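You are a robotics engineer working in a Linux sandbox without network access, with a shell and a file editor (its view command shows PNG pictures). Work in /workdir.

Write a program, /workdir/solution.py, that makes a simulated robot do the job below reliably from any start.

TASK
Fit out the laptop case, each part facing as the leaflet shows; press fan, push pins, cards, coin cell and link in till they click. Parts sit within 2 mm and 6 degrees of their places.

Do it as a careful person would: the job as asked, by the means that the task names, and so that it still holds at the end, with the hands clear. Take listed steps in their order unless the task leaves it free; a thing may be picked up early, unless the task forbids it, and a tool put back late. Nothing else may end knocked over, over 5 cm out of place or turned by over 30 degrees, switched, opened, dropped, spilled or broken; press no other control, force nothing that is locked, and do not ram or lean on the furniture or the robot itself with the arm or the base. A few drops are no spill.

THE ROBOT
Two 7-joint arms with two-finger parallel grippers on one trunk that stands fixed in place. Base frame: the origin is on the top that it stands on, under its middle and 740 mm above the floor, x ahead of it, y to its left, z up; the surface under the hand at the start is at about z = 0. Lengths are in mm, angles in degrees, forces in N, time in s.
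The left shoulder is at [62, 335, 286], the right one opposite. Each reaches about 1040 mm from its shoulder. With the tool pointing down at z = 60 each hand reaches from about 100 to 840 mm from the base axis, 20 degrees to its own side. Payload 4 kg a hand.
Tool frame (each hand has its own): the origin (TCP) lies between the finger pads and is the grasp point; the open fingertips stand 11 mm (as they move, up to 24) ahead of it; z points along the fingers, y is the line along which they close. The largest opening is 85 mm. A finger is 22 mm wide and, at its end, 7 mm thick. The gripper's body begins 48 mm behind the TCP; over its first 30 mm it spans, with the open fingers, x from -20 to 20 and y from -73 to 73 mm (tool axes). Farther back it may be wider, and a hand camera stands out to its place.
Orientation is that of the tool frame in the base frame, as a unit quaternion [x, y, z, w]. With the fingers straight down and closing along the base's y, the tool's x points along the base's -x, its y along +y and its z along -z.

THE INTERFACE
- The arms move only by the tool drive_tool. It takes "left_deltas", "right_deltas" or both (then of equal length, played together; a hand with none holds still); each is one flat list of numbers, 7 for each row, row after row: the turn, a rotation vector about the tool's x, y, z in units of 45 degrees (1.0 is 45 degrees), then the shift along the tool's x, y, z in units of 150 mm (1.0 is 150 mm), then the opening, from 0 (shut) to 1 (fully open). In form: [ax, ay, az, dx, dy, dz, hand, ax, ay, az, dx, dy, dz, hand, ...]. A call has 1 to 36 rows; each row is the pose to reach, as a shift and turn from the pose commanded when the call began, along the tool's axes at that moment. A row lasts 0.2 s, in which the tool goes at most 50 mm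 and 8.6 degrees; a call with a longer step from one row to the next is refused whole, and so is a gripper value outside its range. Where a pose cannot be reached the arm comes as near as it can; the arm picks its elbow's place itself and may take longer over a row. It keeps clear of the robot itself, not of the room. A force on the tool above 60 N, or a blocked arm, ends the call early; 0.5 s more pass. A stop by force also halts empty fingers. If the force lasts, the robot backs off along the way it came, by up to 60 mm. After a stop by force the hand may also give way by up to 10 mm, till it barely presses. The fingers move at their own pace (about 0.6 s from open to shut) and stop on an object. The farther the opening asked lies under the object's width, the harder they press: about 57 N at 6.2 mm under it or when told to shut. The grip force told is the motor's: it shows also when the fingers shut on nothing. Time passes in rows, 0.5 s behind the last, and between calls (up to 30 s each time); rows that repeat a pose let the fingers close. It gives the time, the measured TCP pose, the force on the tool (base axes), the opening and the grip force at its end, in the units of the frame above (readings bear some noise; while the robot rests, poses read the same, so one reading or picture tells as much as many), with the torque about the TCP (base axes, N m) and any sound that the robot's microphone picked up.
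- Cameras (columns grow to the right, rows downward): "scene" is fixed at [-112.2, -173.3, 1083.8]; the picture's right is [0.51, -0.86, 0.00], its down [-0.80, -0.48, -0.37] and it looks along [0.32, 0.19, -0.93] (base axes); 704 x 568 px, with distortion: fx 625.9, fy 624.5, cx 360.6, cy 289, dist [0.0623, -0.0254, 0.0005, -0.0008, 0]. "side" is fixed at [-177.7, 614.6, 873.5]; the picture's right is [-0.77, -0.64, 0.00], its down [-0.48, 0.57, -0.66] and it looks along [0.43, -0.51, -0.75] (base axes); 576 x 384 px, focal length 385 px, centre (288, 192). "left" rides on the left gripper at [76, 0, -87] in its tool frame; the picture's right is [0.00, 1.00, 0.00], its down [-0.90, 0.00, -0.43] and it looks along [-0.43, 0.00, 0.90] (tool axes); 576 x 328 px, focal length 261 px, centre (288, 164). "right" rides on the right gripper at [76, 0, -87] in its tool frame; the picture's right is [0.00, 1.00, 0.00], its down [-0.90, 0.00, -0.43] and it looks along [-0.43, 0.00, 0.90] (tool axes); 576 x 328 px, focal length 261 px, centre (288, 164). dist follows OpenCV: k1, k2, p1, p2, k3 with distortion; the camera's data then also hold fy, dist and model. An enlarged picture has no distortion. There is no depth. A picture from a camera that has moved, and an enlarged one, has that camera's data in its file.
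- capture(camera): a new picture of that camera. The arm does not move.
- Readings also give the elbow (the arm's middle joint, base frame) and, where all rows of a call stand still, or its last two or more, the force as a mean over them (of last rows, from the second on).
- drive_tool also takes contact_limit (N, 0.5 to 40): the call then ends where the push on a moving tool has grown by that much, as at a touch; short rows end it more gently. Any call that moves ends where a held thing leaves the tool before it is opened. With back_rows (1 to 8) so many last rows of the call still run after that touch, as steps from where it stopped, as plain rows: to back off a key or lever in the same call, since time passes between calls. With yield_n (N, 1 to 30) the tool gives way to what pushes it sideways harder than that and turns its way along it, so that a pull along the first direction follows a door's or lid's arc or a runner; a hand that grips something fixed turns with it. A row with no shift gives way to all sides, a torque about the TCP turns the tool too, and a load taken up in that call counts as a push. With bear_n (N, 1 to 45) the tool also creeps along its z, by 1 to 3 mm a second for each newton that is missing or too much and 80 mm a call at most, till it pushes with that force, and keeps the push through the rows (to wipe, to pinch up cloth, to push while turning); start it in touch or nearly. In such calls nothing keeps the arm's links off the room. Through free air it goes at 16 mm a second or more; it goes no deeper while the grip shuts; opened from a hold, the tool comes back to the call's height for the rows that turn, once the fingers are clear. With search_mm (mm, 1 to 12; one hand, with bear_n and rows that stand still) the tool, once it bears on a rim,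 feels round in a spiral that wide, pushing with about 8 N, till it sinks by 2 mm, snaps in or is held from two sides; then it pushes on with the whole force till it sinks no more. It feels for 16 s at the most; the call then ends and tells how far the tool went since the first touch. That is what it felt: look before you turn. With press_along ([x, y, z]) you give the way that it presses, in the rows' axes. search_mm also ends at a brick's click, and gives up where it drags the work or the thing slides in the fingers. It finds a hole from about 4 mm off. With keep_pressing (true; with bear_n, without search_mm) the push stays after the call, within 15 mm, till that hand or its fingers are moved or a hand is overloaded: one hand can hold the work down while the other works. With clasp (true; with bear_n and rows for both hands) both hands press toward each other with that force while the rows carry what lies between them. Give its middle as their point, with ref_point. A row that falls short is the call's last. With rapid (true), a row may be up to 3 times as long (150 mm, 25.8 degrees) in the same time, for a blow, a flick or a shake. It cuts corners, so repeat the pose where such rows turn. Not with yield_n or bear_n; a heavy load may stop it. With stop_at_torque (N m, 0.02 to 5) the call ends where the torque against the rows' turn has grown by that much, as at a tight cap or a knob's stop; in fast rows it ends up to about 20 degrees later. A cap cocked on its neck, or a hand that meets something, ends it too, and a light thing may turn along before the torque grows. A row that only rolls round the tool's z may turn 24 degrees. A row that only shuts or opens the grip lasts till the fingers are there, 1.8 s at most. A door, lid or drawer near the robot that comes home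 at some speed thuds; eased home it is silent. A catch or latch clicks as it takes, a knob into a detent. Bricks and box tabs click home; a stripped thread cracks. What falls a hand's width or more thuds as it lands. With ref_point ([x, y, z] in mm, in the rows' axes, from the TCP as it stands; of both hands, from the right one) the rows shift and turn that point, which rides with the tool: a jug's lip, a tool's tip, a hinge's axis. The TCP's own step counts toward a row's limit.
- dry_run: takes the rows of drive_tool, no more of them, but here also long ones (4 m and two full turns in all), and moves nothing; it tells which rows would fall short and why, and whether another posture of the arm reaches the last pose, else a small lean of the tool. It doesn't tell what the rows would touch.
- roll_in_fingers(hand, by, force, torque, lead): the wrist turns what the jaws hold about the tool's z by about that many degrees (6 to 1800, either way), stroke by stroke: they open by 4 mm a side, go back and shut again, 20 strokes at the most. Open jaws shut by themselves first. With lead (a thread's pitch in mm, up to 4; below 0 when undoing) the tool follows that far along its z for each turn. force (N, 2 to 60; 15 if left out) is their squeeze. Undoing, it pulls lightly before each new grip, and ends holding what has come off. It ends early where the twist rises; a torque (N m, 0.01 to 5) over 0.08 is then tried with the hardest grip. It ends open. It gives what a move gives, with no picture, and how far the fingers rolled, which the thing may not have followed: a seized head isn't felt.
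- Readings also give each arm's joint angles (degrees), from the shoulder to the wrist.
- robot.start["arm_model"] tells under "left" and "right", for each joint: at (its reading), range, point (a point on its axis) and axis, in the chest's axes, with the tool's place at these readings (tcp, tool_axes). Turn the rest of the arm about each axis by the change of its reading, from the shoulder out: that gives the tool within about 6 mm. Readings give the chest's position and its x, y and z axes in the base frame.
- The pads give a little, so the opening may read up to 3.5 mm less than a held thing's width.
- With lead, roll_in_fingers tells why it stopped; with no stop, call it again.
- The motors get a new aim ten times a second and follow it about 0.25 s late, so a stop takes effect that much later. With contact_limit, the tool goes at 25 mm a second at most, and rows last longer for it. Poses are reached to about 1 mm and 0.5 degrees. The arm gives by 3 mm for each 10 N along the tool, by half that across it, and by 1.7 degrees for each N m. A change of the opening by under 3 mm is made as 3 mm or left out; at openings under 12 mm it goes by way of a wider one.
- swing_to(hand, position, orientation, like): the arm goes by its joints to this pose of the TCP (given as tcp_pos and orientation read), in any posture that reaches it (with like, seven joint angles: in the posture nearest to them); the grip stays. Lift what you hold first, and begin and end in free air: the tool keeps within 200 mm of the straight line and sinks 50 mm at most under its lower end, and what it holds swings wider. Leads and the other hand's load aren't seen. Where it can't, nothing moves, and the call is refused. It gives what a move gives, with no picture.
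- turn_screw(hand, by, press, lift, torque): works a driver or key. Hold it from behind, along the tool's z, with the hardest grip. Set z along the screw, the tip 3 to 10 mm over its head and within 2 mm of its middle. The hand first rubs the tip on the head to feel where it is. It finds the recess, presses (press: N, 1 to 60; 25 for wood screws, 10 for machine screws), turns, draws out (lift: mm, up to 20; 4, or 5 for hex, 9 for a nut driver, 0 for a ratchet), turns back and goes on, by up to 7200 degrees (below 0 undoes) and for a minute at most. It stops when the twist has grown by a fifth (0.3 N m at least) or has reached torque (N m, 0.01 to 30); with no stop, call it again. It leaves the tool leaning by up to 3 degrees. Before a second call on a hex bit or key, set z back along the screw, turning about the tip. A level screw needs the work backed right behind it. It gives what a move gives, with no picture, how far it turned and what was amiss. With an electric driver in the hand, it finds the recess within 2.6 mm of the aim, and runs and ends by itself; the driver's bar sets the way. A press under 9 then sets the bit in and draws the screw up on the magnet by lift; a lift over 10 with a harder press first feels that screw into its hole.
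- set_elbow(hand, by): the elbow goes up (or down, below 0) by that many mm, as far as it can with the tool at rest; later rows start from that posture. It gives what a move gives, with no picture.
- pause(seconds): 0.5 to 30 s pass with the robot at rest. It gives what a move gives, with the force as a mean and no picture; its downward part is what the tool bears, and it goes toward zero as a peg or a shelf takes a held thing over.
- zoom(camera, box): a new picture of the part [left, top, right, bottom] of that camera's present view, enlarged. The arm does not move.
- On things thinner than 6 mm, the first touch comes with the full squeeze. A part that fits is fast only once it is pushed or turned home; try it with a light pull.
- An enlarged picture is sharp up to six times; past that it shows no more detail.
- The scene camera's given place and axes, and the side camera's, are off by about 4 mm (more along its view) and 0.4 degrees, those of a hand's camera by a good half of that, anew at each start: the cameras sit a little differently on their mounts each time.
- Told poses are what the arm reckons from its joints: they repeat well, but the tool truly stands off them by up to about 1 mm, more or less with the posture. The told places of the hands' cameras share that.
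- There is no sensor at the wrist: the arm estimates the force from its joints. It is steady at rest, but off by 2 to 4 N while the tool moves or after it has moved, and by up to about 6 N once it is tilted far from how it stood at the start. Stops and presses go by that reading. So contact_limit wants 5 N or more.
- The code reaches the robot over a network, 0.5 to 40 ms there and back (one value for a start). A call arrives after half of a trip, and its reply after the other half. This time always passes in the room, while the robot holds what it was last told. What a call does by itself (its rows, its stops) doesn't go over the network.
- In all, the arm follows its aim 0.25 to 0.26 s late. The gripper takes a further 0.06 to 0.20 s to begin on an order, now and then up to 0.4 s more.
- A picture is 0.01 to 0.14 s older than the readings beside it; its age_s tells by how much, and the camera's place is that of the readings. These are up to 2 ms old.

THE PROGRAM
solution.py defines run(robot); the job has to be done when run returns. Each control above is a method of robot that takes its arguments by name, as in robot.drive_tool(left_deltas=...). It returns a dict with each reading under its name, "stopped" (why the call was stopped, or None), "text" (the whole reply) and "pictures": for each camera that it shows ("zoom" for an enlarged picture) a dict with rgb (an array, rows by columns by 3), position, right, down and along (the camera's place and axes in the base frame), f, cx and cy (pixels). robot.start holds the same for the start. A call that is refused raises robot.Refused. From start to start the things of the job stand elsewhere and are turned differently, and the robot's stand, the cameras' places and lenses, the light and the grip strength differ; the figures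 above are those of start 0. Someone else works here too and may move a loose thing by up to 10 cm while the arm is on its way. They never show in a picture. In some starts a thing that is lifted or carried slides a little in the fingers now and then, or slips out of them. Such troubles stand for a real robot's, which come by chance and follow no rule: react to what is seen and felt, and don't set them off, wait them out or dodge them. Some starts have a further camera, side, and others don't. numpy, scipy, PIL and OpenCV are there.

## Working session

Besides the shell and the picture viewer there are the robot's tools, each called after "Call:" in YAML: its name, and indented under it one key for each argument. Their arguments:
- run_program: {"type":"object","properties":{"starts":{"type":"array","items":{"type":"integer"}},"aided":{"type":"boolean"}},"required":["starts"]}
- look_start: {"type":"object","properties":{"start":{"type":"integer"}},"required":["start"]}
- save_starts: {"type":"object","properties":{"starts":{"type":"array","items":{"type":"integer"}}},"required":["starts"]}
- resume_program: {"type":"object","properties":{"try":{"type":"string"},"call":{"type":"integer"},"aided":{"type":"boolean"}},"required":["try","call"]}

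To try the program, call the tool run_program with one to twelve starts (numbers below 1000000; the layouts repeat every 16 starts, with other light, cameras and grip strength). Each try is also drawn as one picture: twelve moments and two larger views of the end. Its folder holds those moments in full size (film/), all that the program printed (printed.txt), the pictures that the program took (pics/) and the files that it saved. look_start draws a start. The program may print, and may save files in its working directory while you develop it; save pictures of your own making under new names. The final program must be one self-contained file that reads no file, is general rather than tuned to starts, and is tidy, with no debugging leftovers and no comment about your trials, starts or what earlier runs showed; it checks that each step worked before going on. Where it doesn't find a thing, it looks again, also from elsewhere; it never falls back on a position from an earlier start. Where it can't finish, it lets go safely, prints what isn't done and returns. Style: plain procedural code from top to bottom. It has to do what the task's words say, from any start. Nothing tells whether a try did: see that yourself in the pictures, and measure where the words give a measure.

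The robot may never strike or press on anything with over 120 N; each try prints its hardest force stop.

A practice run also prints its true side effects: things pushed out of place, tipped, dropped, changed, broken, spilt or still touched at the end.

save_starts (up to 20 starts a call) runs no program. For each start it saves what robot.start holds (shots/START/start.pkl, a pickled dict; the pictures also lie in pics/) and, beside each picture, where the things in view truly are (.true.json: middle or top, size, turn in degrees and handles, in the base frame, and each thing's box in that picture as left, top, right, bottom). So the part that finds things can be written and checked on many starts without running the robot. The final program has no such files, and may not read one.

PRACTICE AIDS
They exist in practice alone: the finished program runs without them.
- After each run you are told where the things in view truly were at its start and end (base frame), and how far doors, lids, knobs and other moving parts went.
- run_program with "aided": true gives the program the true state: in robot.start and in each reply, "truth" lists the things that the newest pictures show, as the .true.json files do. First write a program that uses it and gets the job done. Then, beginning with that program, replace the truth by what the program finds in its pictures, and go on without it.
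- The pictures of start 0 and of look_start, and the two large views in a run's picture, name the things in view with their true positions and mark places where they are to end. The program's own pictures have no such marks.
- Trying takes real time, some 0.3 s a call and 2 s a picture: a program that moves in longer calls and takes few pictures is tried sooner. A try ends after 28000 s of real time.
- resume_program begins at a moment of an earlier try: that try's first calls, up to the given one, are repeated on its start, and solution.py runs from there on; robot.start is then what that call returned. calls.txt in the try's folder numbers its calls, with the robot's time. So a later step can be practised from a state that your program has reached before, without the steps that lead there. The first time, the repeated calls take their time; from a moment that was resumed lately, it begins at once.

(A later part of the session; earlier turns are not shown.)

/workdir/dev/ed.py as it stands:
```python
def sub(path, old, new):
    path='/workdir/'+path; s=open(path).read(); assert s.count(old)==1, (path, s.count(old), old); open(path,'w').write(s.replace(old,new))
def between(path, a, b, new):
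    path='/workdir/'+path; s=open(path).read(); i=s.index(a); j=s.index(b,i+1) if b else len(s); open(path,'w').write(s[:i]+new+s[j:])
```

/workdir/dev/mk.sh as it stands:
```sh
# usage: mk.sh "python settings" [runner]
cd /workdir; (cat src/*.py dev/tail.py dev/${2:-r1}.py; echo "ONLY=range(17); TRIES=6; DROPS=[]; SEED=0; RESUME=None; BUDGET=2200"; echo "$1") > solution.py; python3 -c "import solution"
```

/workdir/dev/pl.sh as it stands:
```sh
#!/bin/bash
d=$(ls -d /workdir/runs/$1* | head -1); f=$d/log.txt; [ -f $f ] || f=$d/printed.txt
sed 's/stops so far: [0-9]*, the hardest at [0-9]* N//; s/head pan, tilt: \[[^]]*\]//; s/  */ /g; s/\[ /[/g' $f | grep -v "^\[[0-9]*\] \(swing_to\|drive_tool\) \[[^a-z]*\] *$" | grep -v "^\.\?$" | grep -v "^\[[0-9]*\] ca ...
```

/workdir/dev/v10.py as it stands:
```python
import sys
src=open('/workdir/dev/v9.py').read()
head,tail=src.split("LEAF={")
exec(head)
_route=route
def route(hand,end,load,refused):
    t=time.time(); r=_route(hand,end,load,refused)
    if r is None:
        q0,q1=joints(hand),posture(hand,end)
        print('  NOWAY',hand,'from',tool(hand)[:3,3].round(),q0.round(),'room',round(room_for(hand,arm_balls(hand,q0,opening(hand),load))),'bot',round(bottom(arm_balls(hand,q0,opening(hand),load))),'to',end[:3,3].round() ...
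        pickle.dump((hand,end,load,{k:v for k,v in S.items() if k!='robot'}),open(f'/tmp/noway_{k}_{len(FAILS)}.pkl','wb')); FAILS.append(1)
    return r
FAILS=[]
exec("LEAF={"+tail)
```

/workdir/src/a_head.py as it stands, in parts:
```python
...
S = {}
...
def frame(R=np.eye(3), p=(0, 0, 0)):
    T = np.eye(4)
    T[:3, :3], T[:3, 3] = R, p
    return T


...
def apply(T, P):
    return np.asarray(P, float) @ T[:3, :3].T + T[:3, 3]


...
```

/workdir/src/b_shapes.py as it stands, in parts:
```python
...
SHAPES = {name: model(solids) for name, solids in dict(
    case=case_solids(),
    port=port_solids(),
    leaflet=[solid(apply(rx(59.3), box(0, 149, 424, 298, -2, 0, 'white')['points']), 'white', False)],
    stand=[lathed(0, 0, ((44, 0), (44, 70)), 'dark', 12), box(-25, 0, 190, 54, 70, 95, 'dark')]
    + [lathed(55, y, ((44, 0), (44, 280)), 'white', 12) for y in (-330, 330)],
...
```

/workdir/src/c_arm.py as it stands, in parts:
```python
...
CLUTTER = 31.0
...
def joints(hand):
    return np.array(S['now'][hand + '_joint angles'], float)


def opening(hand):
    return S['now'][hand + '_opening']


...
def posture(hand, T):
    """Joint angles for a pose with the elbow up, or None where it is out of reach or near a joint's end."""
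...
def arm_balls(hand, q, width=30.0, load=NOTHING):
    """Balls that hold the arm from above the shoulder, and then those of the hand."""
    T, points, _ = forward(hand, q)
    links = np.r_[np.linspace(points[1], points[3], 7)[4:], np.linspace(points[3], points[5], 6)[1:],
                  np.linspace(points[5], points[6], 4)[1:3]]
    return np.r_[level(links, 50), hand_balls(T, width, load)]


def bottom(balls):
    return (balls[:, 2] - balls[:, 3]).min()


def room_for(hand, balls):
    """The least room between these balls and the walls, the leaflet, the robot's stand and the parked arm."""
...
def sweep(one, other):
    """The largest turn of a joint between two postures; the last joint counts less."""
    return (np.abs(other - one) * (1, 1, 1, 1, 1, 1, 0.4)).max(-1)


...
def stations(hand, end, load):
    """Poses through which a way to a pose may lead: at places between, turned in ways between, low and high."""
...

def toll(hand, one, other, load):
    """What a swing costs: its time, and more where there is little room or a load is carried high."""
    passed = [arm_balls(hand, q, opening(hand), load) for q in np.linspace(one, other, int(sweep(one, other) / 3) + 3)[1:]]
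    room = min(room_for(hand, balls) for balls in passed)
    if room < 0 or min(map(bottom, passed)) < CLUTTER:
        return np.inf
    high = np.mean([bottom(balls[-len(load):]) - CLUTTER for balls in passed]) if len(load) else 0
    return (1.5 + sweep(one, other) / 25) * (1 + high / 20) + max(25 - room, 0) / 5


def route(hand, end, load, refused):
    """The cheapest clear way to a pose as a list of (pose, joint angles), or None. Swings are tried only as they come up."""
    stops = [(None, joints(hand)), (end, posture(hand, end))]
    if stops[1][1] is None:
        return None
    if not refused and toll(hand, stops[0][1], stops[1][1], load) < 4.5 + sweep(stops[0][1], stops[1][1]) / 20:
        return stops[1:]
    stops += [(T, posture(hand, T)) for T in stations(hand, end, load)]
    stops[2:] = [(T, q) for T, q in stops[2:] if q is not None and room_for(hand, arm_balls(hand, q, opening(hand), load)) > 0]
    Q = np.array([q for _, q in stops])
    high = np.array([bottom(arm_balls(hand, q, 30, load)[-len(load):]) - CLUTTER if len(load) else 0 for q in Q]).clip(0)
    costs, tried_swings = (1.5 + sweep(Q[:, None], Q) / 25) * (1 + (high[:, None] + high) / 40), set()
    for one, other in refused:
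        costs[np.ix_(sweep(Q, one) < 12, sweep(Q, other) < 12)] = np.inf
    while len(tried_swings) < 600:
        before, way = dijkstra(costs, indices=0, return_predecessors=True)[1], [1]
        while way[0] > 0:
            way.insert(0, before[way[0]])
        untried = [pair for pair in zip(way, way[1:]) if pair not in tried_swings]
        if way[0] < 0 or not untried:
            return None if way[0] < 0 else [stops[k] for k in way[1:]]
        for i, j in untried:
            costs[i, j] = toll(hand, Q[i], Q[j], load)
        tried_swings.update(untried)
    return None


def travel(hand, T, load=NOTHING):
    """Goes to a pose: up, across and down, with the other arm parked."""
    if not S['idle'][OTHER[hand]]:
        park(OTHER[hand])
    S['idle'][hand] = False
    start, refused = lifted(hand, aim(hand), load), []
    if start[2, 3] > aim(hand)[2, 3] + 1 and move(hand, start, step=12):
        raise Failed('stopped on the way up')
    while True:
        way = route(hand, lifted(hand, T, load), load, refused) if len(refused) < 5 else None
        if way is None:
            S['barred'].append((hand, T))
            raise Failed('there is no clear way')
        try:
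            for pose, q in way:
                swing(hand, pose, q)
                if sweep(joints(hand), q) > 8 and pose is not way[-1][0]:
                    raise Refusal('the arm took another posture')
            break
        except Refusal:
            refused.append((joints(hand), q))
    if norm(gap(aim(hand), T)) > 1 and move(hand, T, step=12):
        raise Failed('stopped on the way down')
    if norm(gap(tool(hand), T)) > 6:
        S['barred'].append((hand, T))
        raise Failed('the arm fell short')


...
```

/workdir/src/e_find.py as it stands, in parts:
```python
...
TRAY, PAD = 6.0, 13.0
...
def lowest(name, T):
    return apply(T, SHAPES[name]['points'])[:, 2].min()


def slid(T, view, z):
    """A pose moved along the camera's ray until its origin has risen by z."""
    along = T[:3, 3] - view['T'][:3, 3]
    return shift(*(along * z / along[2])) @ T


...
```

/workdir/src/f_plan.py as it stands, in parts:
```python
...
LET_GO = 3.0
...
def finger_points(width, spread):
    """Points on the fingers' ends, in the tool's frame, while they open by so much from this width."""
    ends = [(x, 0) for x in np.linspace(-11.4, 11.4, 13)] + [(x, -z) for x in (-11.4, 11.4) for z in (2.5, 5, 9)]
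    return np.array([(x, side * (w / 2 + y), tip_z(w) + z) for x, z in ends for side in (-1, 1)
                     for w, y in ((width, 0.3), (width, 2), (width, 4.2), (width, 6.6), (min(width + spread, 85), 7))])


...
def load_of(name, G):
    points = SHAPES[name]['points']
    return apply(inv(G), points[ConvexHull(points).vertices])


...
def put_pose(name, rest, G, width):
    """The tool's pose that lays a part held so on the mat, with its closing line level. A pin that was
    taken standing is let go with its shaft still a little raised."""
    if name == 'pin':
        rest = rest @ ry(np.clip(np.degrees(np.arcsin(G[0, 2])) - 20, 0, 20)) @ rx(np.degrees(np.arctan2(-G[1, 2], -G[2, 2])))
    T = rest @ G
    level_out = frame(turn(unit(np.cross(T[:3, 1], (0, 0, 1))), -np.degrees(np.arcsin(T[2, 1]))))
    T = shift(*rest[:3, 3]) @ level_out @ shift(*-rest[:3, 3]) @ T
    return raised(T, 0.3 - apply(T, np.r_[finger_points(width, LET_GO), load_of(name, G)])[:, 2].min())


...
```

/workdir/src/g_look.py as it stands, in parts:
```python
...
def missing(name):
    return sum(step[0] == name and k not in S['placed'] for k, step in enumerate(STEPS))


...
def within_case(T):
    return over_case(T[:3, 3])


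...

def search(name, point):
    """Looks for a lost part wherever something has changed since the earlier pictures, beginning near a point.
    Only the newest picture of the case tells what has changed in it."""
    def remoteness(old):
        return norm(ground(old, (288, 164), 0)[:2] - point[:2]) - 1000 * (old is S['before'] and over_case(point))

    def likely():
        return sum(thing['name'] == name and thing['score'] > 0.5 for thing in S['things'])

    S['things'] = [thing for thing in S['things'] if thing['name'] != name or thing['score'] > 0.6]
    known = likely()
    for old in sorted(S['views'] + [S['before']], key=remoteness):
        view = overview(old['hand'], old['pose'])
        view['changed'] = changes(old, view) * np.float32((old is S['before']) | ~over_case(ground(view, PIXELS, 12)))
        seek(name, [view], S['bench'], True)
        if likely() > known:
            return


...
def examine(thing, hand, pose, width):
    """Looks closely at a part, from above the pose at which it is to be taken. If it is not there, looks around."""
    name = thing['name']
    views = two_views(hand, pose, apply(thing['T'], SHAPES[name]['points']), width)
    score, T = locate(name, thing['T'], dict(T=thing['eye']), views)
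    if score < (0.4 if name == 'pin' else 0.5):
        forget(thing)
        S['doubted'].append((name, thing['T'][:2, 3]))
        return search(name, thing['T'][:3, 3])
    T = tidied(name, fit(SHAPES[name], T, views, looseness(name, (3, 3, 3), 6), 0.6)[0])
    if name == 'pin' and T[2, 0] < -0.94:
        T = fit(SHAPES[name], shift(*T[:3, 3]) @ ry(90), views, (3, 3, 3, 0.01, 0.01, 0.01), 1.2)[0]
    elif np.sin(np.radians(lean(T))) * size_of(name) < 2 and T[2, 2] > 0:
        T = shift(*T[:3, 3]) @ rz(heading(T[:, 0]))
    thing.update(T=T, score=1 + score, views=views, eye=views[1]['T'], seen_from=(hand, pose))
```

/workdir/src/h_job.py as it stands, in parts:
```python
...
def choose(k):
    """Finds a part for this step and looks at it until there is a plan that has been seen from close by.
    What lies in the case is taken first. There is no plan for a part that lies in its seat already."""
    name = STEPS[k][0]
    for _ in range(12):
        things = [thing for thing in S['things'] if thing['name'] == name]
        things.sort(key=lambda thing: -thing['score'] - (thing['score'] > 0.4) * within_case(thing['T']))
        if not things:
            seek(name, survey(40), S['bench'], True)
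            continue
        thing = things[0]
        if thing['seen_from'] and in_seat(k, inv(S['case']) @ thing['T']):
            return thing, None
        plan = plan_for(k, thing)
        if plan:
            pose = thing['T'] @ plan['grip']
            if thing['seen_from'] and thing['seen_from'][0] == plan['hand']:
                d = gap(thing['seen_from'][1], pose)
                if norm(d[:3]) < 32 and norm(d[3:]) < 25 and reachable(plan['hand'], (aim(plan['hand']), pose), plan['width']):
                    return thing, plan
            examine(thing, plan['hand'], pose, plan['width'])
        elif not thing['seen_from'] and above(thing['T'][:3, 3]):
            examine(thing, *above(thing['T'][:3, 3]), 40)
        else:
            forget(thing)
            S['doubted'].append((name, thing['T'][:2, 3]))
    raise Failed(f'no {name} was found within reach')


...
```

```bash
cd /workdir; python3 - <<'E'
exec(open('/workdir/dev/ed.py').read())
between('src/c_arm.py','def toll(','def travel(','''def toll(hand, one, other, load):
    """What a swing costs: its time, and more where there is little room or a load is carried high."""
    postures = np.linspace(one, other, int(sweep(one, other) / 3) + 3)[1:]
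    room, highs = 25, []
    for q in np.r_[postures[len(postures) // 2:], postures[:len(postures) // 2]]:
        balls = arm_balls(hand, q, opening(hand), load)
        room = min(room, room_for(hand, balls))
        if room < 0 or bottom(balls) < CLUTTER:
            return np.inf
        highs.append(bottom(balls[-len(load):]) - CLUTTER if len(load) else 0)
    return (1.5 + sweep(one, other) / 25) * (1 + np.mean(highs) / 20) + (25 - room) / 5


def route(hand, end, load, refused):
    """A cheap clear way to a pose as a list of (pose, joint angles), or None.
    Swings are tried only as they come up; the longer that takes, the more the tried ones are preferred."""
    stops = [(None, joints(hand)), (end, posture(hand, end))]
    if stops[1][1] is None:
        return None
    if not refused and toll(hand, stops[0][1], stops[1][1], load) < 4.5 + sweep(stops[0][1], stops[1][1]) / 20:
        return stops[1:]
    for T in stations(hand, end, load):
        q = posture(hand, T)
        if q is not None and min(sweep(q, other) for _, other in stops) > 1.5 and toll(hand, q, q, load) < np.inf:
            stops.append((T, q))
    Q = np.array([q for _, q in stops])
    high = np.array([bottom(arm_balls(hand, q, 30, load)[-len(load):]) - CLUTTER if len(load) else 0 for q in Q]).clip(0)
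    costs = (1.5 + sweep(Q[:, None], Q) / 25) * (1 + (high[:, None] + high) / 40)
    for one, other in refused:
        costs[np.ix_(sweep(Q, one) < 12, sweep(Q, other) < 12)] = np.inf
    known = np.zeros(costs.shape, bool)
    while known.sum() < 2500:
        doubt = np.where(known, 1, 1 + (known.sum() / 500) ** 2)
        before, way = dijkstra(costs * doubt, indices=0, return_predecessors=True)[1], [1]
        while way[0] > 0:
            way.insert(0, before[way[0]])
        if way[0] < 0:
            return None
        if known[way[:-1], way[1:]].all():
            return [stops[k] for k in way[1:]]
        for i, j in zip(way, way[1:]):
            if not known[i, j]:
                costs[i, j], known[i, j] = toll(hand, Q[i], Q[j], load), True
    return None


''')
sub('src/f_plan.py','''    points = SHAPES[name]['points']
    return apply(inv(G), points[ConvexHull(points).vertices])''','''    """The corners of a box around a held part, in the tool's frame."""
    points = SHAPES[name]['points']
    return apply(inv(G), list(product(*np.c_[points.min(0), points.max(0)])))''')
sub('src/f_plan.py',"np.r_[finger_points(width, LET_GO), load_of(name, G)]","np.r_[finger_points(width, LET_GO), apply(inv(G), SHAPES[name]['points'])]")
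sub('src/g_look.py','''def search(name, point):''','''def all_known(name):
    """Whether as many parts of this name are known for sure as are still to be fitted."""
    return sum(thing['name'] == name and thing['score'] > 0.8 for thing in S['things']) >= missing(name)


def search(name, point):''')
sub('src/g_look.py',"        return search(name, thing['T'][:3, 3])","        return all_known(name) or search(name, thing['T'][:3, 3])")
sub('src/g_look.py',"""    thing.update(T=T, score=1 + score""","""    over = lowest(name, T) - max(z for z in (-np.inf, 0, TRAY, PAD) if z < lowest(name, T))
    if 0.6 < over < 3 and not within_case(T):
        T = slid(T, views[1], 0.6 - over)
    thing.update(T=T, score=1 + score""")
sub('src/h_job.py',"things = [thing for thing in S['things'] if thing['name'] == name]","things = [thing for thing in S['things'] if thing['name'] == name and thing['score'] > 0.8 * all_known(name)]")
E
sed -i '/^st=\[/,$d' /tmp/p5.py; time python3 /tmp/p5.py; (timeout 570 python3 dev/v10.py 0,1,2,3,4,5,6,7 > /tmp/o1.txt 2>&1 &) ; timeout 570 python3 dev/v10.py 8,9,10,11,12,13,14,15; sleep 15; cat /tmp/o1.txt
```

```text
left square [ 88.65  43.36   0.   101.05   9.13  35.8   84.09]
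[266.85 274.75  56.46] [ -61.16   71.18    0.    133.59  -52.05   58.24 -160.  ] 62.84717375801347
43.32834214522367
[(array([260.,  60.,  63.]), array([ 53.,  28.,   0., 126.,   0.,  26.,  21.])), (array([267., 275.,  76.]), array([ 17.,  34.,   0., 122.,   2.,  52.,  13.])), (array([290., 200.,  71.]), array([ -46.,   73.,    0.,  142.,  -73.,   60., -145.])), (array([267., 275.,  56.]), array([ -61.,   71.,    0.,  134.,  -52.,   58., -160.]))]
8 pin:r8^50/4 pin:r8^54/5 | swings 144 sweep 5114 cpu 24s
9 pin:r8^50/5 pin:l22^50/3>(120,118) pin:r8^50/4 | swings 171 sweep 6224 cpu 32s
10 !!speaker:there is no second view pin:l0^35/2>(468,-90) pin:r8^50/4 pin:l35^50/4>(57,151) pin:r8^50/4 | swings 196 sweep 6973 cpu 47s
11 hin:l30^35/2>(483,359) pin:r8^51/3 pin:l15^35/4>(457,-289) pin:r8^80/7 | swings 208 sweep 7307 cpu 46s
12 pin:l8^50/3 pin:r0^35/1>(116,72) pin:r8^50/3 | swings 153 sweep 5275 cpu 33s
13 hin:l0^35/3>(87,-107) pin:r8^52/4 pin:r8^53/3 | swings 176 sweep 6231 cpu 35s
14 pin:r8^50/4 pin:l0^35/2>(106,78) pin:r8^50/4 | swings 186 sweep 6652 cpu 30s
15 pin:r8^52/3 pin:r8^53/3 | swings 155 sweep 5294 cpu 33s
0 hin:r8^35/3>(38,169) pin:r0^35/2>(60,145) pin:r8^80/5 pin:r18^35/1>(470,-237) pin:r8^79/8 | swings 185 sweep 6634 cpu 39s
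1 pin:r8^50/4 pin:r8^51/4 | swings 167 sweep 5945 cpu 24s
2 pin:r8^53/4 pin:l8^35/2>(108,-102) pin:l8^50/2 | swings 181 sweep 6451 cpu 27s
3 pin:l8^50/4 pin:r8^50/4 | swings 175 sweep 6184 cpu 32s
4 hin:l30^35/4>(83,197) pin:r8^50/4 pin:l8^50/5 | swings 191 sweep 6874 cpu 36s
5 pin:r8^52/4 pin:r8^52/3 | swings 145 sweep 5091 cpu 27s
6 hin:r15^35/3>(91,153) hin:l30^35/2>(91,153) pin:r8^50/5 pin:r15^35/3>(113,129) pin:r8^50/4 | swings 186 sweep 6258 cpu 49s
7 hin:l30^35/2>(79,201) pin:l8^50/3 pin:r8^80/7 | swings 167 sweep 5844 cpu 45s
real	0m2.226s
user	0m1.977s
sys	0m0.433s
```

```bash
cd /workdir; bash dev/mk.sh "TRIES=10; BUDGET=2600"; cp -r src /tmp/src_v3; cat > dev/q.sh <<'E'
#!/bin/bash
# short log: only what is unusual
for d in /workdir/runs/$1*; do n=$(basename $d); echo "== $n $(tail -1 $d/log.txt | cut -c1-60)"
python3 - $d/log.txt <<'P'
import re,sys
step=''
for l in open(sys.argv[1]):
    l=re.sub(r' +',' ',re.sub(r'stops so far: \d+, the hardest at \d+ N','',l.strip())).replace('[ ','[')
    if '======' in l: step=l; continue
    show=any(w in l for w in ('failed','GAVE','Error','File','EASE','changes','DROP','stage','seated','thud','force')) and 'act FAILED' not in l
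    m=re.search(r'lower short (\S+)',l); show|=bool(m) and float(m[1])>1.8
    m=re.search(r'locate \d+ \w+ (\S+)',l); show|=bool(m) and float(m[1])<0.62
    m=re.search(r'CHECK \d+ (None|\[(\S+) (\S+) (\S+?) ?\])',l); show|=bool(m) and (m[1]=='None' or float(m[2])>1.2 or float(m[3])>2.6 or float(m[4])>3.3)
    show|=' press ' in l and 'True' not in l or 'astray' in l and '[]' not in l
    m=re.search(r'rise (\S+)',l); show|=bool(m) and float(m[1])>1
    if show:
        if step: print(step); step=''
        print('  ',l[:170])
P
done
E
```

```text
(no output)
```

Call:
run_program:
  starts: [17,18,19,21,22,23]
  aided: true

```text
start 17: the program ran to its end; ended at 133 s after 84 calls; force stops 0; side effects: none; picture: runs/021_start17/film.png
truly, at the start (base frame, mm): blue touchpad board middle [432.0, -53.0, 15.0], turned -90.0 degrees; long battery pack middle [345.0, 567.0, 16.0], turned -78.0 degrees; laptop speaker middle [134.0, 616.0, 18.0], turned -78.0 degrees; lid hinge middle [192.0, 475.0, 18.0], turned -78.0 degrees; laptop speaker middle [146.0, 561.0, 18.0], turned -78.0 degrees; lid hinge middle [139.0, 464.0, 18.0], turned -78.0 degrees; copper heat sink middle [250.0, 592.0, 16.0], turned -78.0 degrees; green port board middle [408.0, -187.0, 17.0], turned -90.0 degrees; cooling fan middle [275.0, 474.0, 18.0], turned -78.0 degrees; push pin middle [437.0, -259.0, 6.0], turned 41.0 degrees; push pin middle [494.0, -294.0, 6.0], turned -26.0 degrees; green memory module middle [363.0, -44.0, 15.0], turned -90.0 degrees; green memory module middle [299.0, -44.0, 15.0], turned 90.0 degrees; red storage card middle [237.0, -49.0, 15.0], turned -90.0 degrees; coin cell middle [312.0, -200.0, 15.0], turned -90.0 degrees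; radio card middle [312.0, -138.0, 15.0], turned -90.0 degrees
truly, at the end (base frame, mm): blue touchpad board middle [432.0, -53.0, 15.0], turned -90.0 degrees; long battery pack middle [345.0, 567.0, 16.0], turned -78.0 degrees; laptop speaker middle [134.0, 616.0, 18.0], turned -78.0 degrees; lid hinge middle [192.0, 475.0, 18.0], turned -78.0 degrees; laptop speaker middle [146.0, 561.0, 18.0], turned -78.0 degrees; lid hinge middle [139.0, 464.0, 18.0], turned -78.0 degrees; copper heat sink middle [250.0, 592.0, 16.0], turned -78.0 degrees; green port board middle [408.0, -187.0, 17.0], turned -90.0 degrees; cooling fan middle [275.0, 474.0, 18.0], turned -78.0 degrees; push pin middle [437.0, -259.0, 6.0], turned 41.0 degrees; push pin middle [494.0, -294.0, 6.0], turned -26.0 degrees; green memory module middle [363.0, -44.0, 15.0], turned -90.0 degrees; green memory module middle [299.0, -44.0, 15.0], turned 90.0 degrees; red storage card middle [237.0, -49.0, 15.0], turned -90.0 degrees; coin cell middle [312.0, -200.0, 15.0], turned -90.0 degrees; radio card middle [312.0, -138.0, 15.0], turned -90.0 degrees
not done: part 1, the speaker
not done: part 2, the speaker
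not done: part 3, the hinge
not done: part 4, the hinge
not done: part 5, the port
not done: part 6, the touchpad
not done: part 7, the fan
not done: part 8, the sink
not done: part 9, the pin
not done: part 10, the pin
not done: part 11, the memory
not done: part 12, the memory
not done: part 13, the coin
not done: part 14, the storage
not done: part 15, the link
not done: part 16, the radio
not done: part 17, the battery

start 18: the program ran to its end; ended at 2603 s after 1951 calls; force stops 0; side effects: none; picture: runs/021_start18/film.png
truly, at the start (base frame, mm): blue touchpad board middle [462.0, -292.0, 15.0], turned -90.0 degrees; long battery pack middle [484.0, 363.0, 16.0], turned -89.0 degrees; laptop speaker middle [286.0, 452.0, 18.0], turned -89.0 degrees; lid hinge middle [316.0, 302.0, 18.0], turned -89.0 degrees; laptop speaker middle [287.0, 396.0, 18.0], turned -89.0 degrees; lid hinge middle [262.0, 302.0, 18.0], turned -89.0 degrees; copper heat sink middle [390.0, 467.0, 12.0], turned -85.0 degrees; green port board middle [439.0, -426.0, 17.0], turned -90.0 degrees; cooling fan middle [397.0, 286.0, 18.0], turned -89.0 degrees; push pin middle [553.0, -472.0, 6.0], turned 79.0 degrees; push pin middle [39.0, -162.0, 6.0], turned -133.0 degrees; green memory module middle [393.0, -284.0, 15.0], turned -90.0 degrees; green memory module middle [329.0, -284.0, 15.0], turned 90.0 degrees; red storage card middle [267.0, -290.0, 15.0], turned -90.0 degrees; coin cell middle [343.0, -440.0, 15.0], turned -90.0 degrees; radio card middle [343.0, -378.0, 15.0], turned -90.0 degrees
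truly, at the end (base frame, mm): blue touchpad board middle [219.0, 1.0, 13.0], turned -90.0 degrees; long battery pack middle [484.0, 363.0, 16.0], turned -89.0 degrees; laptop speaker middle [219.0, -134.0, 16.0], turned -90.0 degrees; lid hinge middle [377.0, 122.0, 16.0], turned -90.0 degrees; laptop speaker middle [219.0, 135.0, 16.0], turned -90.0 degrees; lid hinge middle [376.0, -122.0, 16.0], turned -90.0 degrees; copper heat sink middle [345.0, 97.0, 17.0], turned -90.0 degrees; green port board middle [313.0, -125.0, 17.0], turned -90.0 degrees; cooling fan middle [303.0, 124.0, 16.0], turned -90.0 degrees; push pin middle [108.0, 69.0, 5.0], turned -45.0 degrees; push pin middle [39.0, -162.0, 6.0], turned -133.0 degrees; green memory module middle [313.0, -18.0, 17.0], turned -90.0 degrees; green memory module middle [359.0, -18.0, 17.0], turned -90.0 degrees; red storage card middle [267.0, -290.0, 15.0], turned -90.0 degrees; coin cell middle [343.0, -440.0, 15.0], turned -90.0 degrees; radio card middle [343.0, -378.0, 15.0], turned -90.0 degrees
^^^^^^^^^^^^^^^^^^^^^^^^^^^^^^^^^^^^^^^^^^^^^^^^^^^^^^^^^^^^^^^^
        orientation=Rotation.from_matrix(pose[:3, :3]).as_quat().tolist())
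        ^^^^^^^^^^^^^^^^^^^^^^^^^^^^^^^^^^^^^^^^^^^^^^^^^^^^^^^^^^^^^^^^^^
  File "solution.py", line 1798, in g
    after(r, *a, **k); return r
    ~~~~~^^^^^^^^^^^^
  File "solution.py", line 1879, in _count
    if r['clock'] > BUDGET: raise RuntimeError('out of time')
                            ^^^^^^^^^^^^^^^^^^^^^^^^^^^^^^^^^
RuntimeError: out of time

start 19: the program ran to its end; ended at 85 s after 54 calls; force stops 0; side effects: none; picture: runs/021_start19/film.png
truly, at the start (base frame, mm): blue touchpad board middle [484.0, -294.0, 15.0], turned -87.0 degrees; long battery pack middle [456.0, 366.0, 16.0], turned -91.0 degrees; laptop speaker middle [261.0, 462.0, 18.0], turned -91.0 degrees; lid hinge middle [286.0, 311.0, 18.0], turned -91.0 degrees; laptop speaker middle [260.0, 406.0, 18.0], turned -91.0 degrees; lid hinge middle [232.0, 312.0, 18.0], turned -91.0 degrees; copper heat sink middle [30.0, 149.0, 6.0], turned 99.0 degrees; green port board middle [467.0, -429.0, 17.0], turned -87.0 degrees; cooling fan middle [367.0, 292.0, 18.0], turned -91.0 degrees; push pin middle [438.0, -189.0, 6.0], turned 107.0 degrees; push pin middle [271.0, -531.0, 6.0], turned -57.0 degrees; green memory module middle [414.0, -290.0, 15.0], turned -87.0 degrees; green memory module middle [351.0, -293.0, 15.0], turned 93.0 degrees; red storage card middle [289.0, -301.0, 15.0], turned -87.0 degrees; coin cell middle [372.0, -448.0, 15.0], turned -87.0 degrees; radio card middle [369.0, -386.0, 15.0], turned -87.0 degrees
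truly, at the end (base frame, mm): blue touchpad board middle [484.0, -294.0, 15.0], turned -87.0 degrees; long battery pack middle [456.0, 366.0, 16.0], turned -91.0 degrees; laptop speaker middle [261.0, 462.0, 18.0], turned -91.0 degrees; lid hinge middle [286.0, 311.0, 18.0], turned -91.0 degrees; laptop speaker middle [260.0, 406.0, 18.0], turned -91.0 degrees; lid hinge middle [232.0, 312.0, 18.0], turned -91.0 degrees; copper heat sink middle [30.0, 149.0, 6.0], turned 99.0 degrees; green port board middle [467.0, -429.0, 17.0], turned -87.0 degrees; cooling fan middle [367.0, 292.0, 18.0], turned -91.0 degrees; push pin middle [438.0, -189.0, 6.0], turned 107.0 degrees; push pin middle [271.0, -531.0, 6.0], turned -57.0 degrees; green memory module middle [414.0, -290.0, 15.0], turned -87.0 degrees; green memory module middle [351.0, -293.0, 15.0], turned 93.0 degrees; red storage card middle [289.0, -301.0, 15.0], turned -87.0 degrees; coin cell middle [372.0, -448.0, 15.0], turned -87.0 degrees; radio card middle [369.0, -386.0, 15.0], turned -87.0 degrees
not done: part 1, the speaker
not done: part 2, the speaker
not done: part 3, the hinge
not done: part 4, the hinge
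not done: part 5, the port
not done: part 6, the touchpad
not done: part 7, the fan
not done: part 8, the sink
not done: part 9, the pin
not done: part 10, the pin
not done: part 11, the memory
not done: part 12, the memory
not done: part 13, the coin
not done: part 14, the storage
not done: part 15, the link
not done: part 16, the radio
not done: part 17, the battery

start 21: the program ran to its end; ended at 1434 s after 813 calls; force stops 0; side effects: none; picture: runs/021_start21/film.png
truly, at the start (base frame, mm): blue touchpad board middle [346.0, -514.0, 15.0], turned -91.0 degrees; long battery pack middle [342.0, 146.0, 16.0], turned -92.0 degrees; laptop speaker middle [149.0, 244.0, 18.0], turned -92.0 degrees; lid hinge middle [172.0, 93.0, 18.0], turned -92.0 degrees; laptop speaker middle [148.0, 188.0, 18.0], turned -92.0 degrees; lid hinge middle [118.0, 95.0, 18.0], turned -92.0 degrees; copper heat sink middle [256.0, 193.0, 16.0], turned -92.0 degrees; green port board middle [322.0, -648.0, 17.0], turned -91.0 degrees; cooling fan middle [252.0, 73.0, 18.0], turned -92.0 degrees; push pin middle [532.0, -433.0, 6.0], turned 109.0 degrees; push pin middle [490.0, -386.0, 6.0], turned 110.0 degrees; green memory module middle [277.0, -506.0, 15.0], turned -91.0 degrees; green memory module middle [213.0, -505.0, 15.0], turned 89.0 degrees; red storage card middle [151.0, -510.0, 15.0], turned -91.0 degrees; coin cell middle [225.0, -661.0, 15.0], turned -91.0 degrees; radio card middle [226.0, -599.0, 15.0], turned -91.0 degrees
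truly, at the end (base frame, mm): blue touchpad board middle [220.0, -200.0, 13.0], turned -90.0 degrees; long battery pack middle [219.0, -207.0, 18.0], turned -90.0 degrees; laptop speaker middle [220.0, -66.0, 16.0], turned -90.0 degrees; lid hinge middle [377.0, -322.0, 16.0], turned -90.0 degrees; laptop speaker middle [220.0, -334.0, 16.0], turned -90.0 degrees; lid hinge middle [377.0, -78.0, 16.0], turned -90.0 degrees; copper heat sink middle [345.0, -104.0, 17.0], turned -90.0 degrees; green port board middle [313.0, -325.0, 17.0], turned -90.0 degrees; cooling fan middle [303.0, -76.0, 16.0], turned -90.0 degrees; push pin middle [322.0, -142.0, 21.0], turned -80.0 degrees; push pin middle [368.0, -142.0, 21.0], turned 90.0 degrees; green memory module middle [313.0, -218.0, 17.0], turned -90.0 degrees; green memory module middle [359.0, -218.0, 17.0], turned -90.0 degrees; red storage card middle [273.0, -208.0, 17.0], turned -90.0 degrees; coin cell middle [279.0, -138.0, 17.0], turned -91.0 degrees; radio card middle [324.0, -318.0, 19.0], turned -90.0 degrees
all parts are in

start 22: the program ran to its end; ended at 2601 s after 1833 calls; force stops 1, the hardest at 63 N; side effects: lb pin is still touched; picture: runs/021_start22/film.png
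truly, at the start (base frame, mm): blue touchpad board middle [491.0, -192.0, 15.0], turned -91.0 degrees; long battery pack middle [415.0, 454.0, 16.0], turned -94.0 degrees; laptop speaker middle [226.0, 559.0, 18.0], turned -94.0 degrees; lid hinge middle [243.0, 408.0, 18.0], turned -94.0 degrees; laptop speaker middle [222.0, 503.0, 18.0], turned -94.0 degrees; lid hinge middle [189.0, 411.0, 18.0], turned -94.0 degrees; copper heat sink middle [330.0, 504.0, 16.0], turned -94.0 degrees; green port board middle [465.0, -326.0, 17.0], turned -91.0 degrees; cooling fan middle [322.0, 384.0, 18.0], turned -94.0 degrees; push pin middle [464.0, -415.0, 6.0], turned -111.0 degrees; push pin middle [231.0, -288.0, 12.0], turned -165.0 degrees; green memory module middle [422.0, -183.0, 15.0], turned -91.0 degrees; green memory module middle [358.0, -182.0, 15.0], turned 89.0 degrees; red storage card middle [296.0, -186.0, 15.0], turned -91.0 degrees; coin cell middle [369.0, -338.0, 15.0], turned -91.0 degrees; radio card middle [370.0, -276.0, 15.0], turned -91.0 degrees
truly, at the end (base frame, mm): blue touchpad board middle [219.0, 99.0, 13.0], turned -90.0 degrees; long battery pack middle [219.0, 93.0, 18.0], turned -90.0 degrees; laptop speaker middle [219.0, -34.0, 16.0], turned -90.0 degrees; lid hinge middle [376.0, 222.0, 16.0], turned -90.0 degrees; laptop speaker middle [219.0, 233.0, 16.0], turned -90.0 degrees; lid hinge middle [376.0, -22.0, 16.0], turned -90.0 degrees; copper heat sink middle [344.0, 196.0, 17.0], turned -90.0 degrees; green port board middle [313.0, -25.0, 17.0], turned -90.0 degrees; cooling fan middle [303.0, 224.0, 16.0], turned -90.0 degrees; push pin middle [109.0, 123.0, 5.0], turned 90.0 degrees; green memory module middle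 [359.0, 82.0, 17.0], turned -90.0 degrees; green memory module middle [313.0, 82.0, 17.0], turned -90.0 degrees; red storage card middle [273.0, 92.0, 17.0], turned -90.0 degrees; radio card middle [324.0, -18.0, 19.0], turned -90.0 degrees; orange link connector middle [293.0, 4.0, 20.0], turned -90.0 degrees; bare laptop case middle [285.0, 100.0, 14.0], turned -90.0 degrees
n g
    try: r = f(*a, **k)
             ~^^^^^^^^^
  File "solution.py", line 428, in drive
    act('drive_tool', **{hand + '_deltas': rows}, **options)
    ~~~^^^^^^^^^^^^^^^^^^^^^^^^^^^^^^^^^^^^^^^^^^^^^^^^^^^^^
  File "solution.py", line 1798, in g
    after(r, *a, **k); return r
    ~~~~~^^^^^^^^^^^^
  File "solution.py", line 1879, in _count
    if r['clock'] > BUDGET: raise RuntimeError('out of time')
                            ^^^^^^^^^^^^^^^^^^^^^^^^^^^^^^^^^
RuntimeError: out of time

start 23: the program ran to its end; ended at 2602 s after 1277 calls; force stops 1, the hardest at 60 N; side effects: lb pin is still touched; picture: runs/021_start23/film.png
truly, at the start (base frame, mm): blue touchpad board middle [438.0, -171.0, 15.0], turned -92.0 degrees; long battery pack middle [391.0, 414.0, 16.0], turned -90.0 degrees; laptop speaker middle [195.0, 505.0, 18.0], turned -90.0 degrees; lid hinge middle [222.0, 355.0, 18.0], turned -90.0 degrees; laptop speaker middle [195.0, 449.0, 18.0], turned -90.0 degrees; lid hinge middle [168.0, 355.0, 18.0], turned -90.0 degrees; copper heat sink middle [129.0, 622.0, 6.0], turned -166.0 degrees; green port board middle [409.0, -304.0, 17.0], turned -92.0 degrees; cooling fan middle [303.0, 338.0, 18.0], turned -90.0 degrees; push pin middle [329.0, -414.0, 6.0], turned -141.0 degrees; push pin middle [119.0, -160.0, 6.0], turned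 -30.0 degrees; green memory module middle [369.0, -160.0, 15.0], turned -92.0 degrees; green memory module middle [305.0, -158.0, 15.0], turned 88.0 degrees; red storage card middle [243.0, -161.0, 15.0], turned -92.0 degrees; coin cell middle [313.0, -314.0, 15.0], turned -92.0 degrees; radio card middle [315.0, -252.0, 15.0], turned -92.0 degrees
truly, at the end (base frame, mm): blue touchpad board middle [219.0, 100.0, 13.0], turned -90.0 degrees; long battery pack middle [391.0, 414.0, 16.0], turned -90.0 degrees; laptop speaker middle [219.0, 233.0, 16.0], turned -90.0 degrees; lid hinge middle [376.0, -23.0, 16.0], turned -90.0 degrees; laptop speaker middle [219.0, -35.0, 16.0], turned -90.0 degrees; lid hinge middle [377.0, 221.0, 16.0], turned -90.0 degrees; copper heat sink middle [345.0, 196.0, 17.0], turned -90.0 degrees; green port board middle [313.0, -25.0, 17.0], turned -89.0 degrees; cooling fan middle [303.0, 338.0, 18.0], turned -90.0 degrees; push pin middle [328.0, -3.0, 45.0], turned -172.0 degrees; push pin middle [368.0, 158.0, 21.0], turned -92.0 degrees; green memory module middle [369.0, -160.0, 15.0], turned -92.0 degrees; green memory module middle [305.0, -158.0, 15.0], turned 88.0 degrees; red storage card middle [243.0, -161.0, 15.0], turned -92.0 degrees; coin cell middle [313.0, -314.0, 15.0], turned -92.0 degrees; radio card middle [315.0, -252.0, 15.0], turned -92.0 degrees
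^^^^^^^^^^^^^^^^^^^^^^^^^^^^^^^^^^^^^^^^^^^^^^^^^^^^^^^^^^^^^^^^
        orientation=Rotation.from_matrix(pose[:3, :3]).as_quat().tolist())
        ^^^^^^^^^^^^^^^^^^^^^^^^^^^^^^^^^^^^^^^^^^^^^^^^^^^^^^^^^^^^^^^^^^
  File "solution.py", line 1798, in g
    after(r, *a, **k); return r
    ~~~~~^^^^^^^^^^^^
  File "solution.py", line 1879, in _count
    if r['clock'] > BUDGET: raise RuntimeError('out of time')
                            ^^^^^^^^^^^^^^^^^^^^^^^^^^^^^^^^^
RuntimeError: out of time
```

```bash
cd /workdir; for s in 17 19; do echo == $s; bash dev/pl.sh 021_start$s 200 | head -20; done; bash dev/q.sh 021_start21; bash dev/q.sh 021_start18 | head -70
```

```text
== 17
[32] fix left [-1.98 0.21 -2.04 -0.02 -0.13 -0.01]
[52] calibrate FAILED the right camera does not show its fingers
[52] failed: the right camera does not show its fingers
[71] fix left [-1.96 0.19 -1.37 -0.03 -0.13 -0.01]
[90] calibrate FAILED the right camera does not show its fingers
[90] failed: the right camera does not show its fingers
[109] fix left [-1.94 0.28 -0.88 -0.03 -0.13 0.02]
[128] calibrate FAILED the right camera does not show its fingers
[128] failed: the right camera does not show its fingers
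== 19
[36] calibrate FAILED the left camera does not show its fingers
[36] failed: the left camera does not show its fingers
[58] calibrate FAILED the left camera does not show its fingers
[58] failed: the left camera does not show its fingers
[80] calibrate FAILED the left camera does not show its fingers
[80] failed: the left camera does not show its fingers
== 021_start21 [1430] refused right [-33.   -2.2  15.9 101.6   0.7  80.6 -1
[246] ====== 2 hinge
   [306] failed: the part was not lifted
[622] ====== 8 pin
   [662] EASE short 0.52 [-0.09 0.36] [-1.3 0.7 1.6]
   [675] CHECK 75 [0.57 1.56 3.61] [0.85 0.65] TRUE(368,-142,22 yaw 94 tilt 0 z[15, 29])
[692] ====== 9 pin
   [738] EASE short -0.07 [-0.27 -0.38] [1.2 1.1 0.8]
[904] ====== 12 coin
   [919] locate 102 coin 0.4 [639.9 -815.4 20. ] yaw 77 lean 23.2 moved 8 TRUE(225,-661,15 yaw -91 tilt 0 z[13, 16])
   [937] changes 103 0.025
   [940] changes 104 0.165
   [944] changes 105 0.021
   [953] changes 106 0.040
   [955] changes 107 0.272
   [958] changes 108 0.010
   [963] changes 109 0.036
   [979] changes 110 0.008
   [989] changes 111 0.173
   [1010] changes 112 0.086
[1336] ====== 16 battery
   [1407] astray [8]
== 021_start18 
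[249] ====== 2 hinge
   [289] CHECK 23 [1.29 1.99 1.59] [0.85 0.77] TRUE(377,122,16 yaw -90 tilt 0 z[11, 20])
   [301] press left False [0 0 7]@[0.2 0. -0. ] [-1 0 9]@[0.2 0. -0. ]
[587] ====== 8 pin
   [640] EASE short 4.21 [0.17 0.56] [1.9 -1.5 10.5]
   [647] EASE short 4.25 [0.38 0.78] [1.2 -0.6 10.3]
   [654] EASE short 4.85 [-0.25 0.1 ] [1. -0.7 9.1]
   [660] EASE short 4.18 [0.19 -0.16] [2.5 -0.6 8.2]
   [666] EASE short 5.37 [0.96 0.12] [4.4 -0.6 8.5]
   [673] EASE short 4.69 [0.56 0.19] [4.7 0.4 9.8]
   [679] EASE short 4.05 [0.18 -0.28] [2.4 1.5 7.1]
   [680] failed: the part did not go into its seat
   [726] EASE short 4.1 [0.25 -0.14] [2.2 -0.6 9.8]
   [733] EASE short 4.44 [0.09 -0.04] [2.4 -0.6 10.4]
   [740] EASE short 4.76 [-0.02 0.51] [2. -1.3 9.8]
   [747] EASE short 3.92 [0.29 -0.14] [1.7 -3.3 8.8]
   [752] EASE short 5.11 [0.59 0.13] [2.8 -0.7 7.4]
   [759] EASE short 3.68 [0.4 0.29] [3.1 1.6 9. ]
   [766] EASE short 4.61 [0.38 0.22] [1.7 1. 7.4]
   [766] failed: the part did not go into its seat
   [813] EASE short 4.31 [-0.25 -0.32] [2.2 -0.6 11.2]
   [820] EASE short 4.13 [0.34 0.3 ] [2.1 -0.2 9.4]
   [827] EASE short 3.84 [-0.17 0.66] [1.4 1.1 8.8]
   [834] EASE short 3.49 [0.71 0.25] [1.6 -0.2 8.4]
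   [842] EASE short 4.23 [0.66 -0.3 ] [3.9 -0.4 9. ]
   [849] EASE short 4.31 [0.55 0.16] [4.6 0.3 8.6]
   [855] EASE short 4.17 [-0.1 -0.14] [1.5 1.5 7.6]
   [856] failed: the part did not go into its seat
   [922] EASE short 3.96 [-0.01 0.29] [0.6 0.9 10.1]
   [929] EASE short 4.79 [0.43 0.44] [1.1 0.6 7.6]
   [936] EASE short 3.98 [-0.31 0.44] [0.6 1. 9. ]
   [942] EASE short 4.71 [-0.05 -0.22] [0.5 0.1 8.3]
   [948] EASE short 4.16 [0.33 0.1 ] [2.1 1.3 7.5]
   [954] EASE short 3.97 [0.28 -0.22] [0.8 1.6 7. ]
   [960] EASE short 3.74 [-0.13 0.18] [1.4 1.4 6.3]
   [961] failed: the part did not go into its seat
   [1007] EASE short 4.48 [0.32 0.16] [0.9 0.1 11.6]
   [1014] EASE short 4.27 [0.15 0.44] [1.7 0.9 9.2]
   [1021] EASE short 4.27 [0.02 0.15] [1.3 -0.6 10.6]
   [1028] EASE short 3.64 [0.19 -0.22] [0.7 0.6 8.4]
   [1035] EASE short 4.35 [0.73 -0.1 ] [4. 0.3 9.3]
   [1042] EASE short 4.24 [0.67 0.11] [3.2 0.8 9.3]
   [1048] EASE short 4.74 [0.11 0.63] [1.5 0.1 7.5]
   [1049] failed: the part did not go into its seat
   [1096] EASE short 4.27 [0.36 0.48] [0.7 -1. 8.1]
   [1103] EASE short 4.06 [0.78 -0.12] [2.3 -0.3 8.1]
   [1110] EASE short 4.0 [-0.16 0.2 ] [-1.1 -0.6 8.8]
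   [1117] EASE short 4.28 [-0.06 -0.41] [1. -0.7 7.8]
   [1123] EASE short 4.45 [0.74 -0.56] [3.1 0.2 6.8]
   [1130] EASE short 3.7 [0.69 -0.06] [2.7 0.8 8.1]
   [1136] EASE short 4.25 [0.18 0.35] [1.4 0.4 7.7]
   [1137] failed: the part did not go into its seat
   [1183] EASE short 4.04 [0.19 0.44] [0.4 1.2 9.3]
   [1190] EASE short 4.6 [0.19 0.46] [0.8 1.6 9.4]
   [1196] EASE short 4.18 [-0.34 0.55] [1.5 0. 9.3]
   [1204] EASE short 4.26 [0.27 -0.07] [1.3 -0.6 10.4]
   [1210] EASE short 4.77 [1.49 -0.41] [3. 1. 9.6]
   [1218] EASE short 3.9 [0.65 0.26] [3.4 1. 8.6]
   [1225] EASE short 3.56 [-0.01 0.13] [0.8 1.1 9.2]
   [1226] failed: the part did not go into its seat
   [1272] EASE short 3.98 [-0.01 0.51] [0.1 0.9 7.9]
   [1279] EASE short 4.46 [0.66 0.17] [1. 0.6 6.8]
   [1285] EASE short 4.42 [0.13 0.62] [0. -0.2 8.1]
   [1292] EASE short 4.19 [0.4 -0.12] [0.9 -1.1 9.4]
   [1299] EASE short 3.88 [0.73 0.29] [1.7 -0.5 8.2]
   [1306] EASE short 3.9 [0.48 0.63] [1. 0.6 8.6]
   [1312] EASE short 4.44 [-0.14 0.34] [1.6 0.9 9. ]
   [1313] failed: the part did not go into its seat
   [1359] EASE short 4.47 [0.24 1.02] [0.2 0.4 8.6]Exception ignored on flushing sys.stdout:
BrokenPipeError: [Errno 32] Broken pipe
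```

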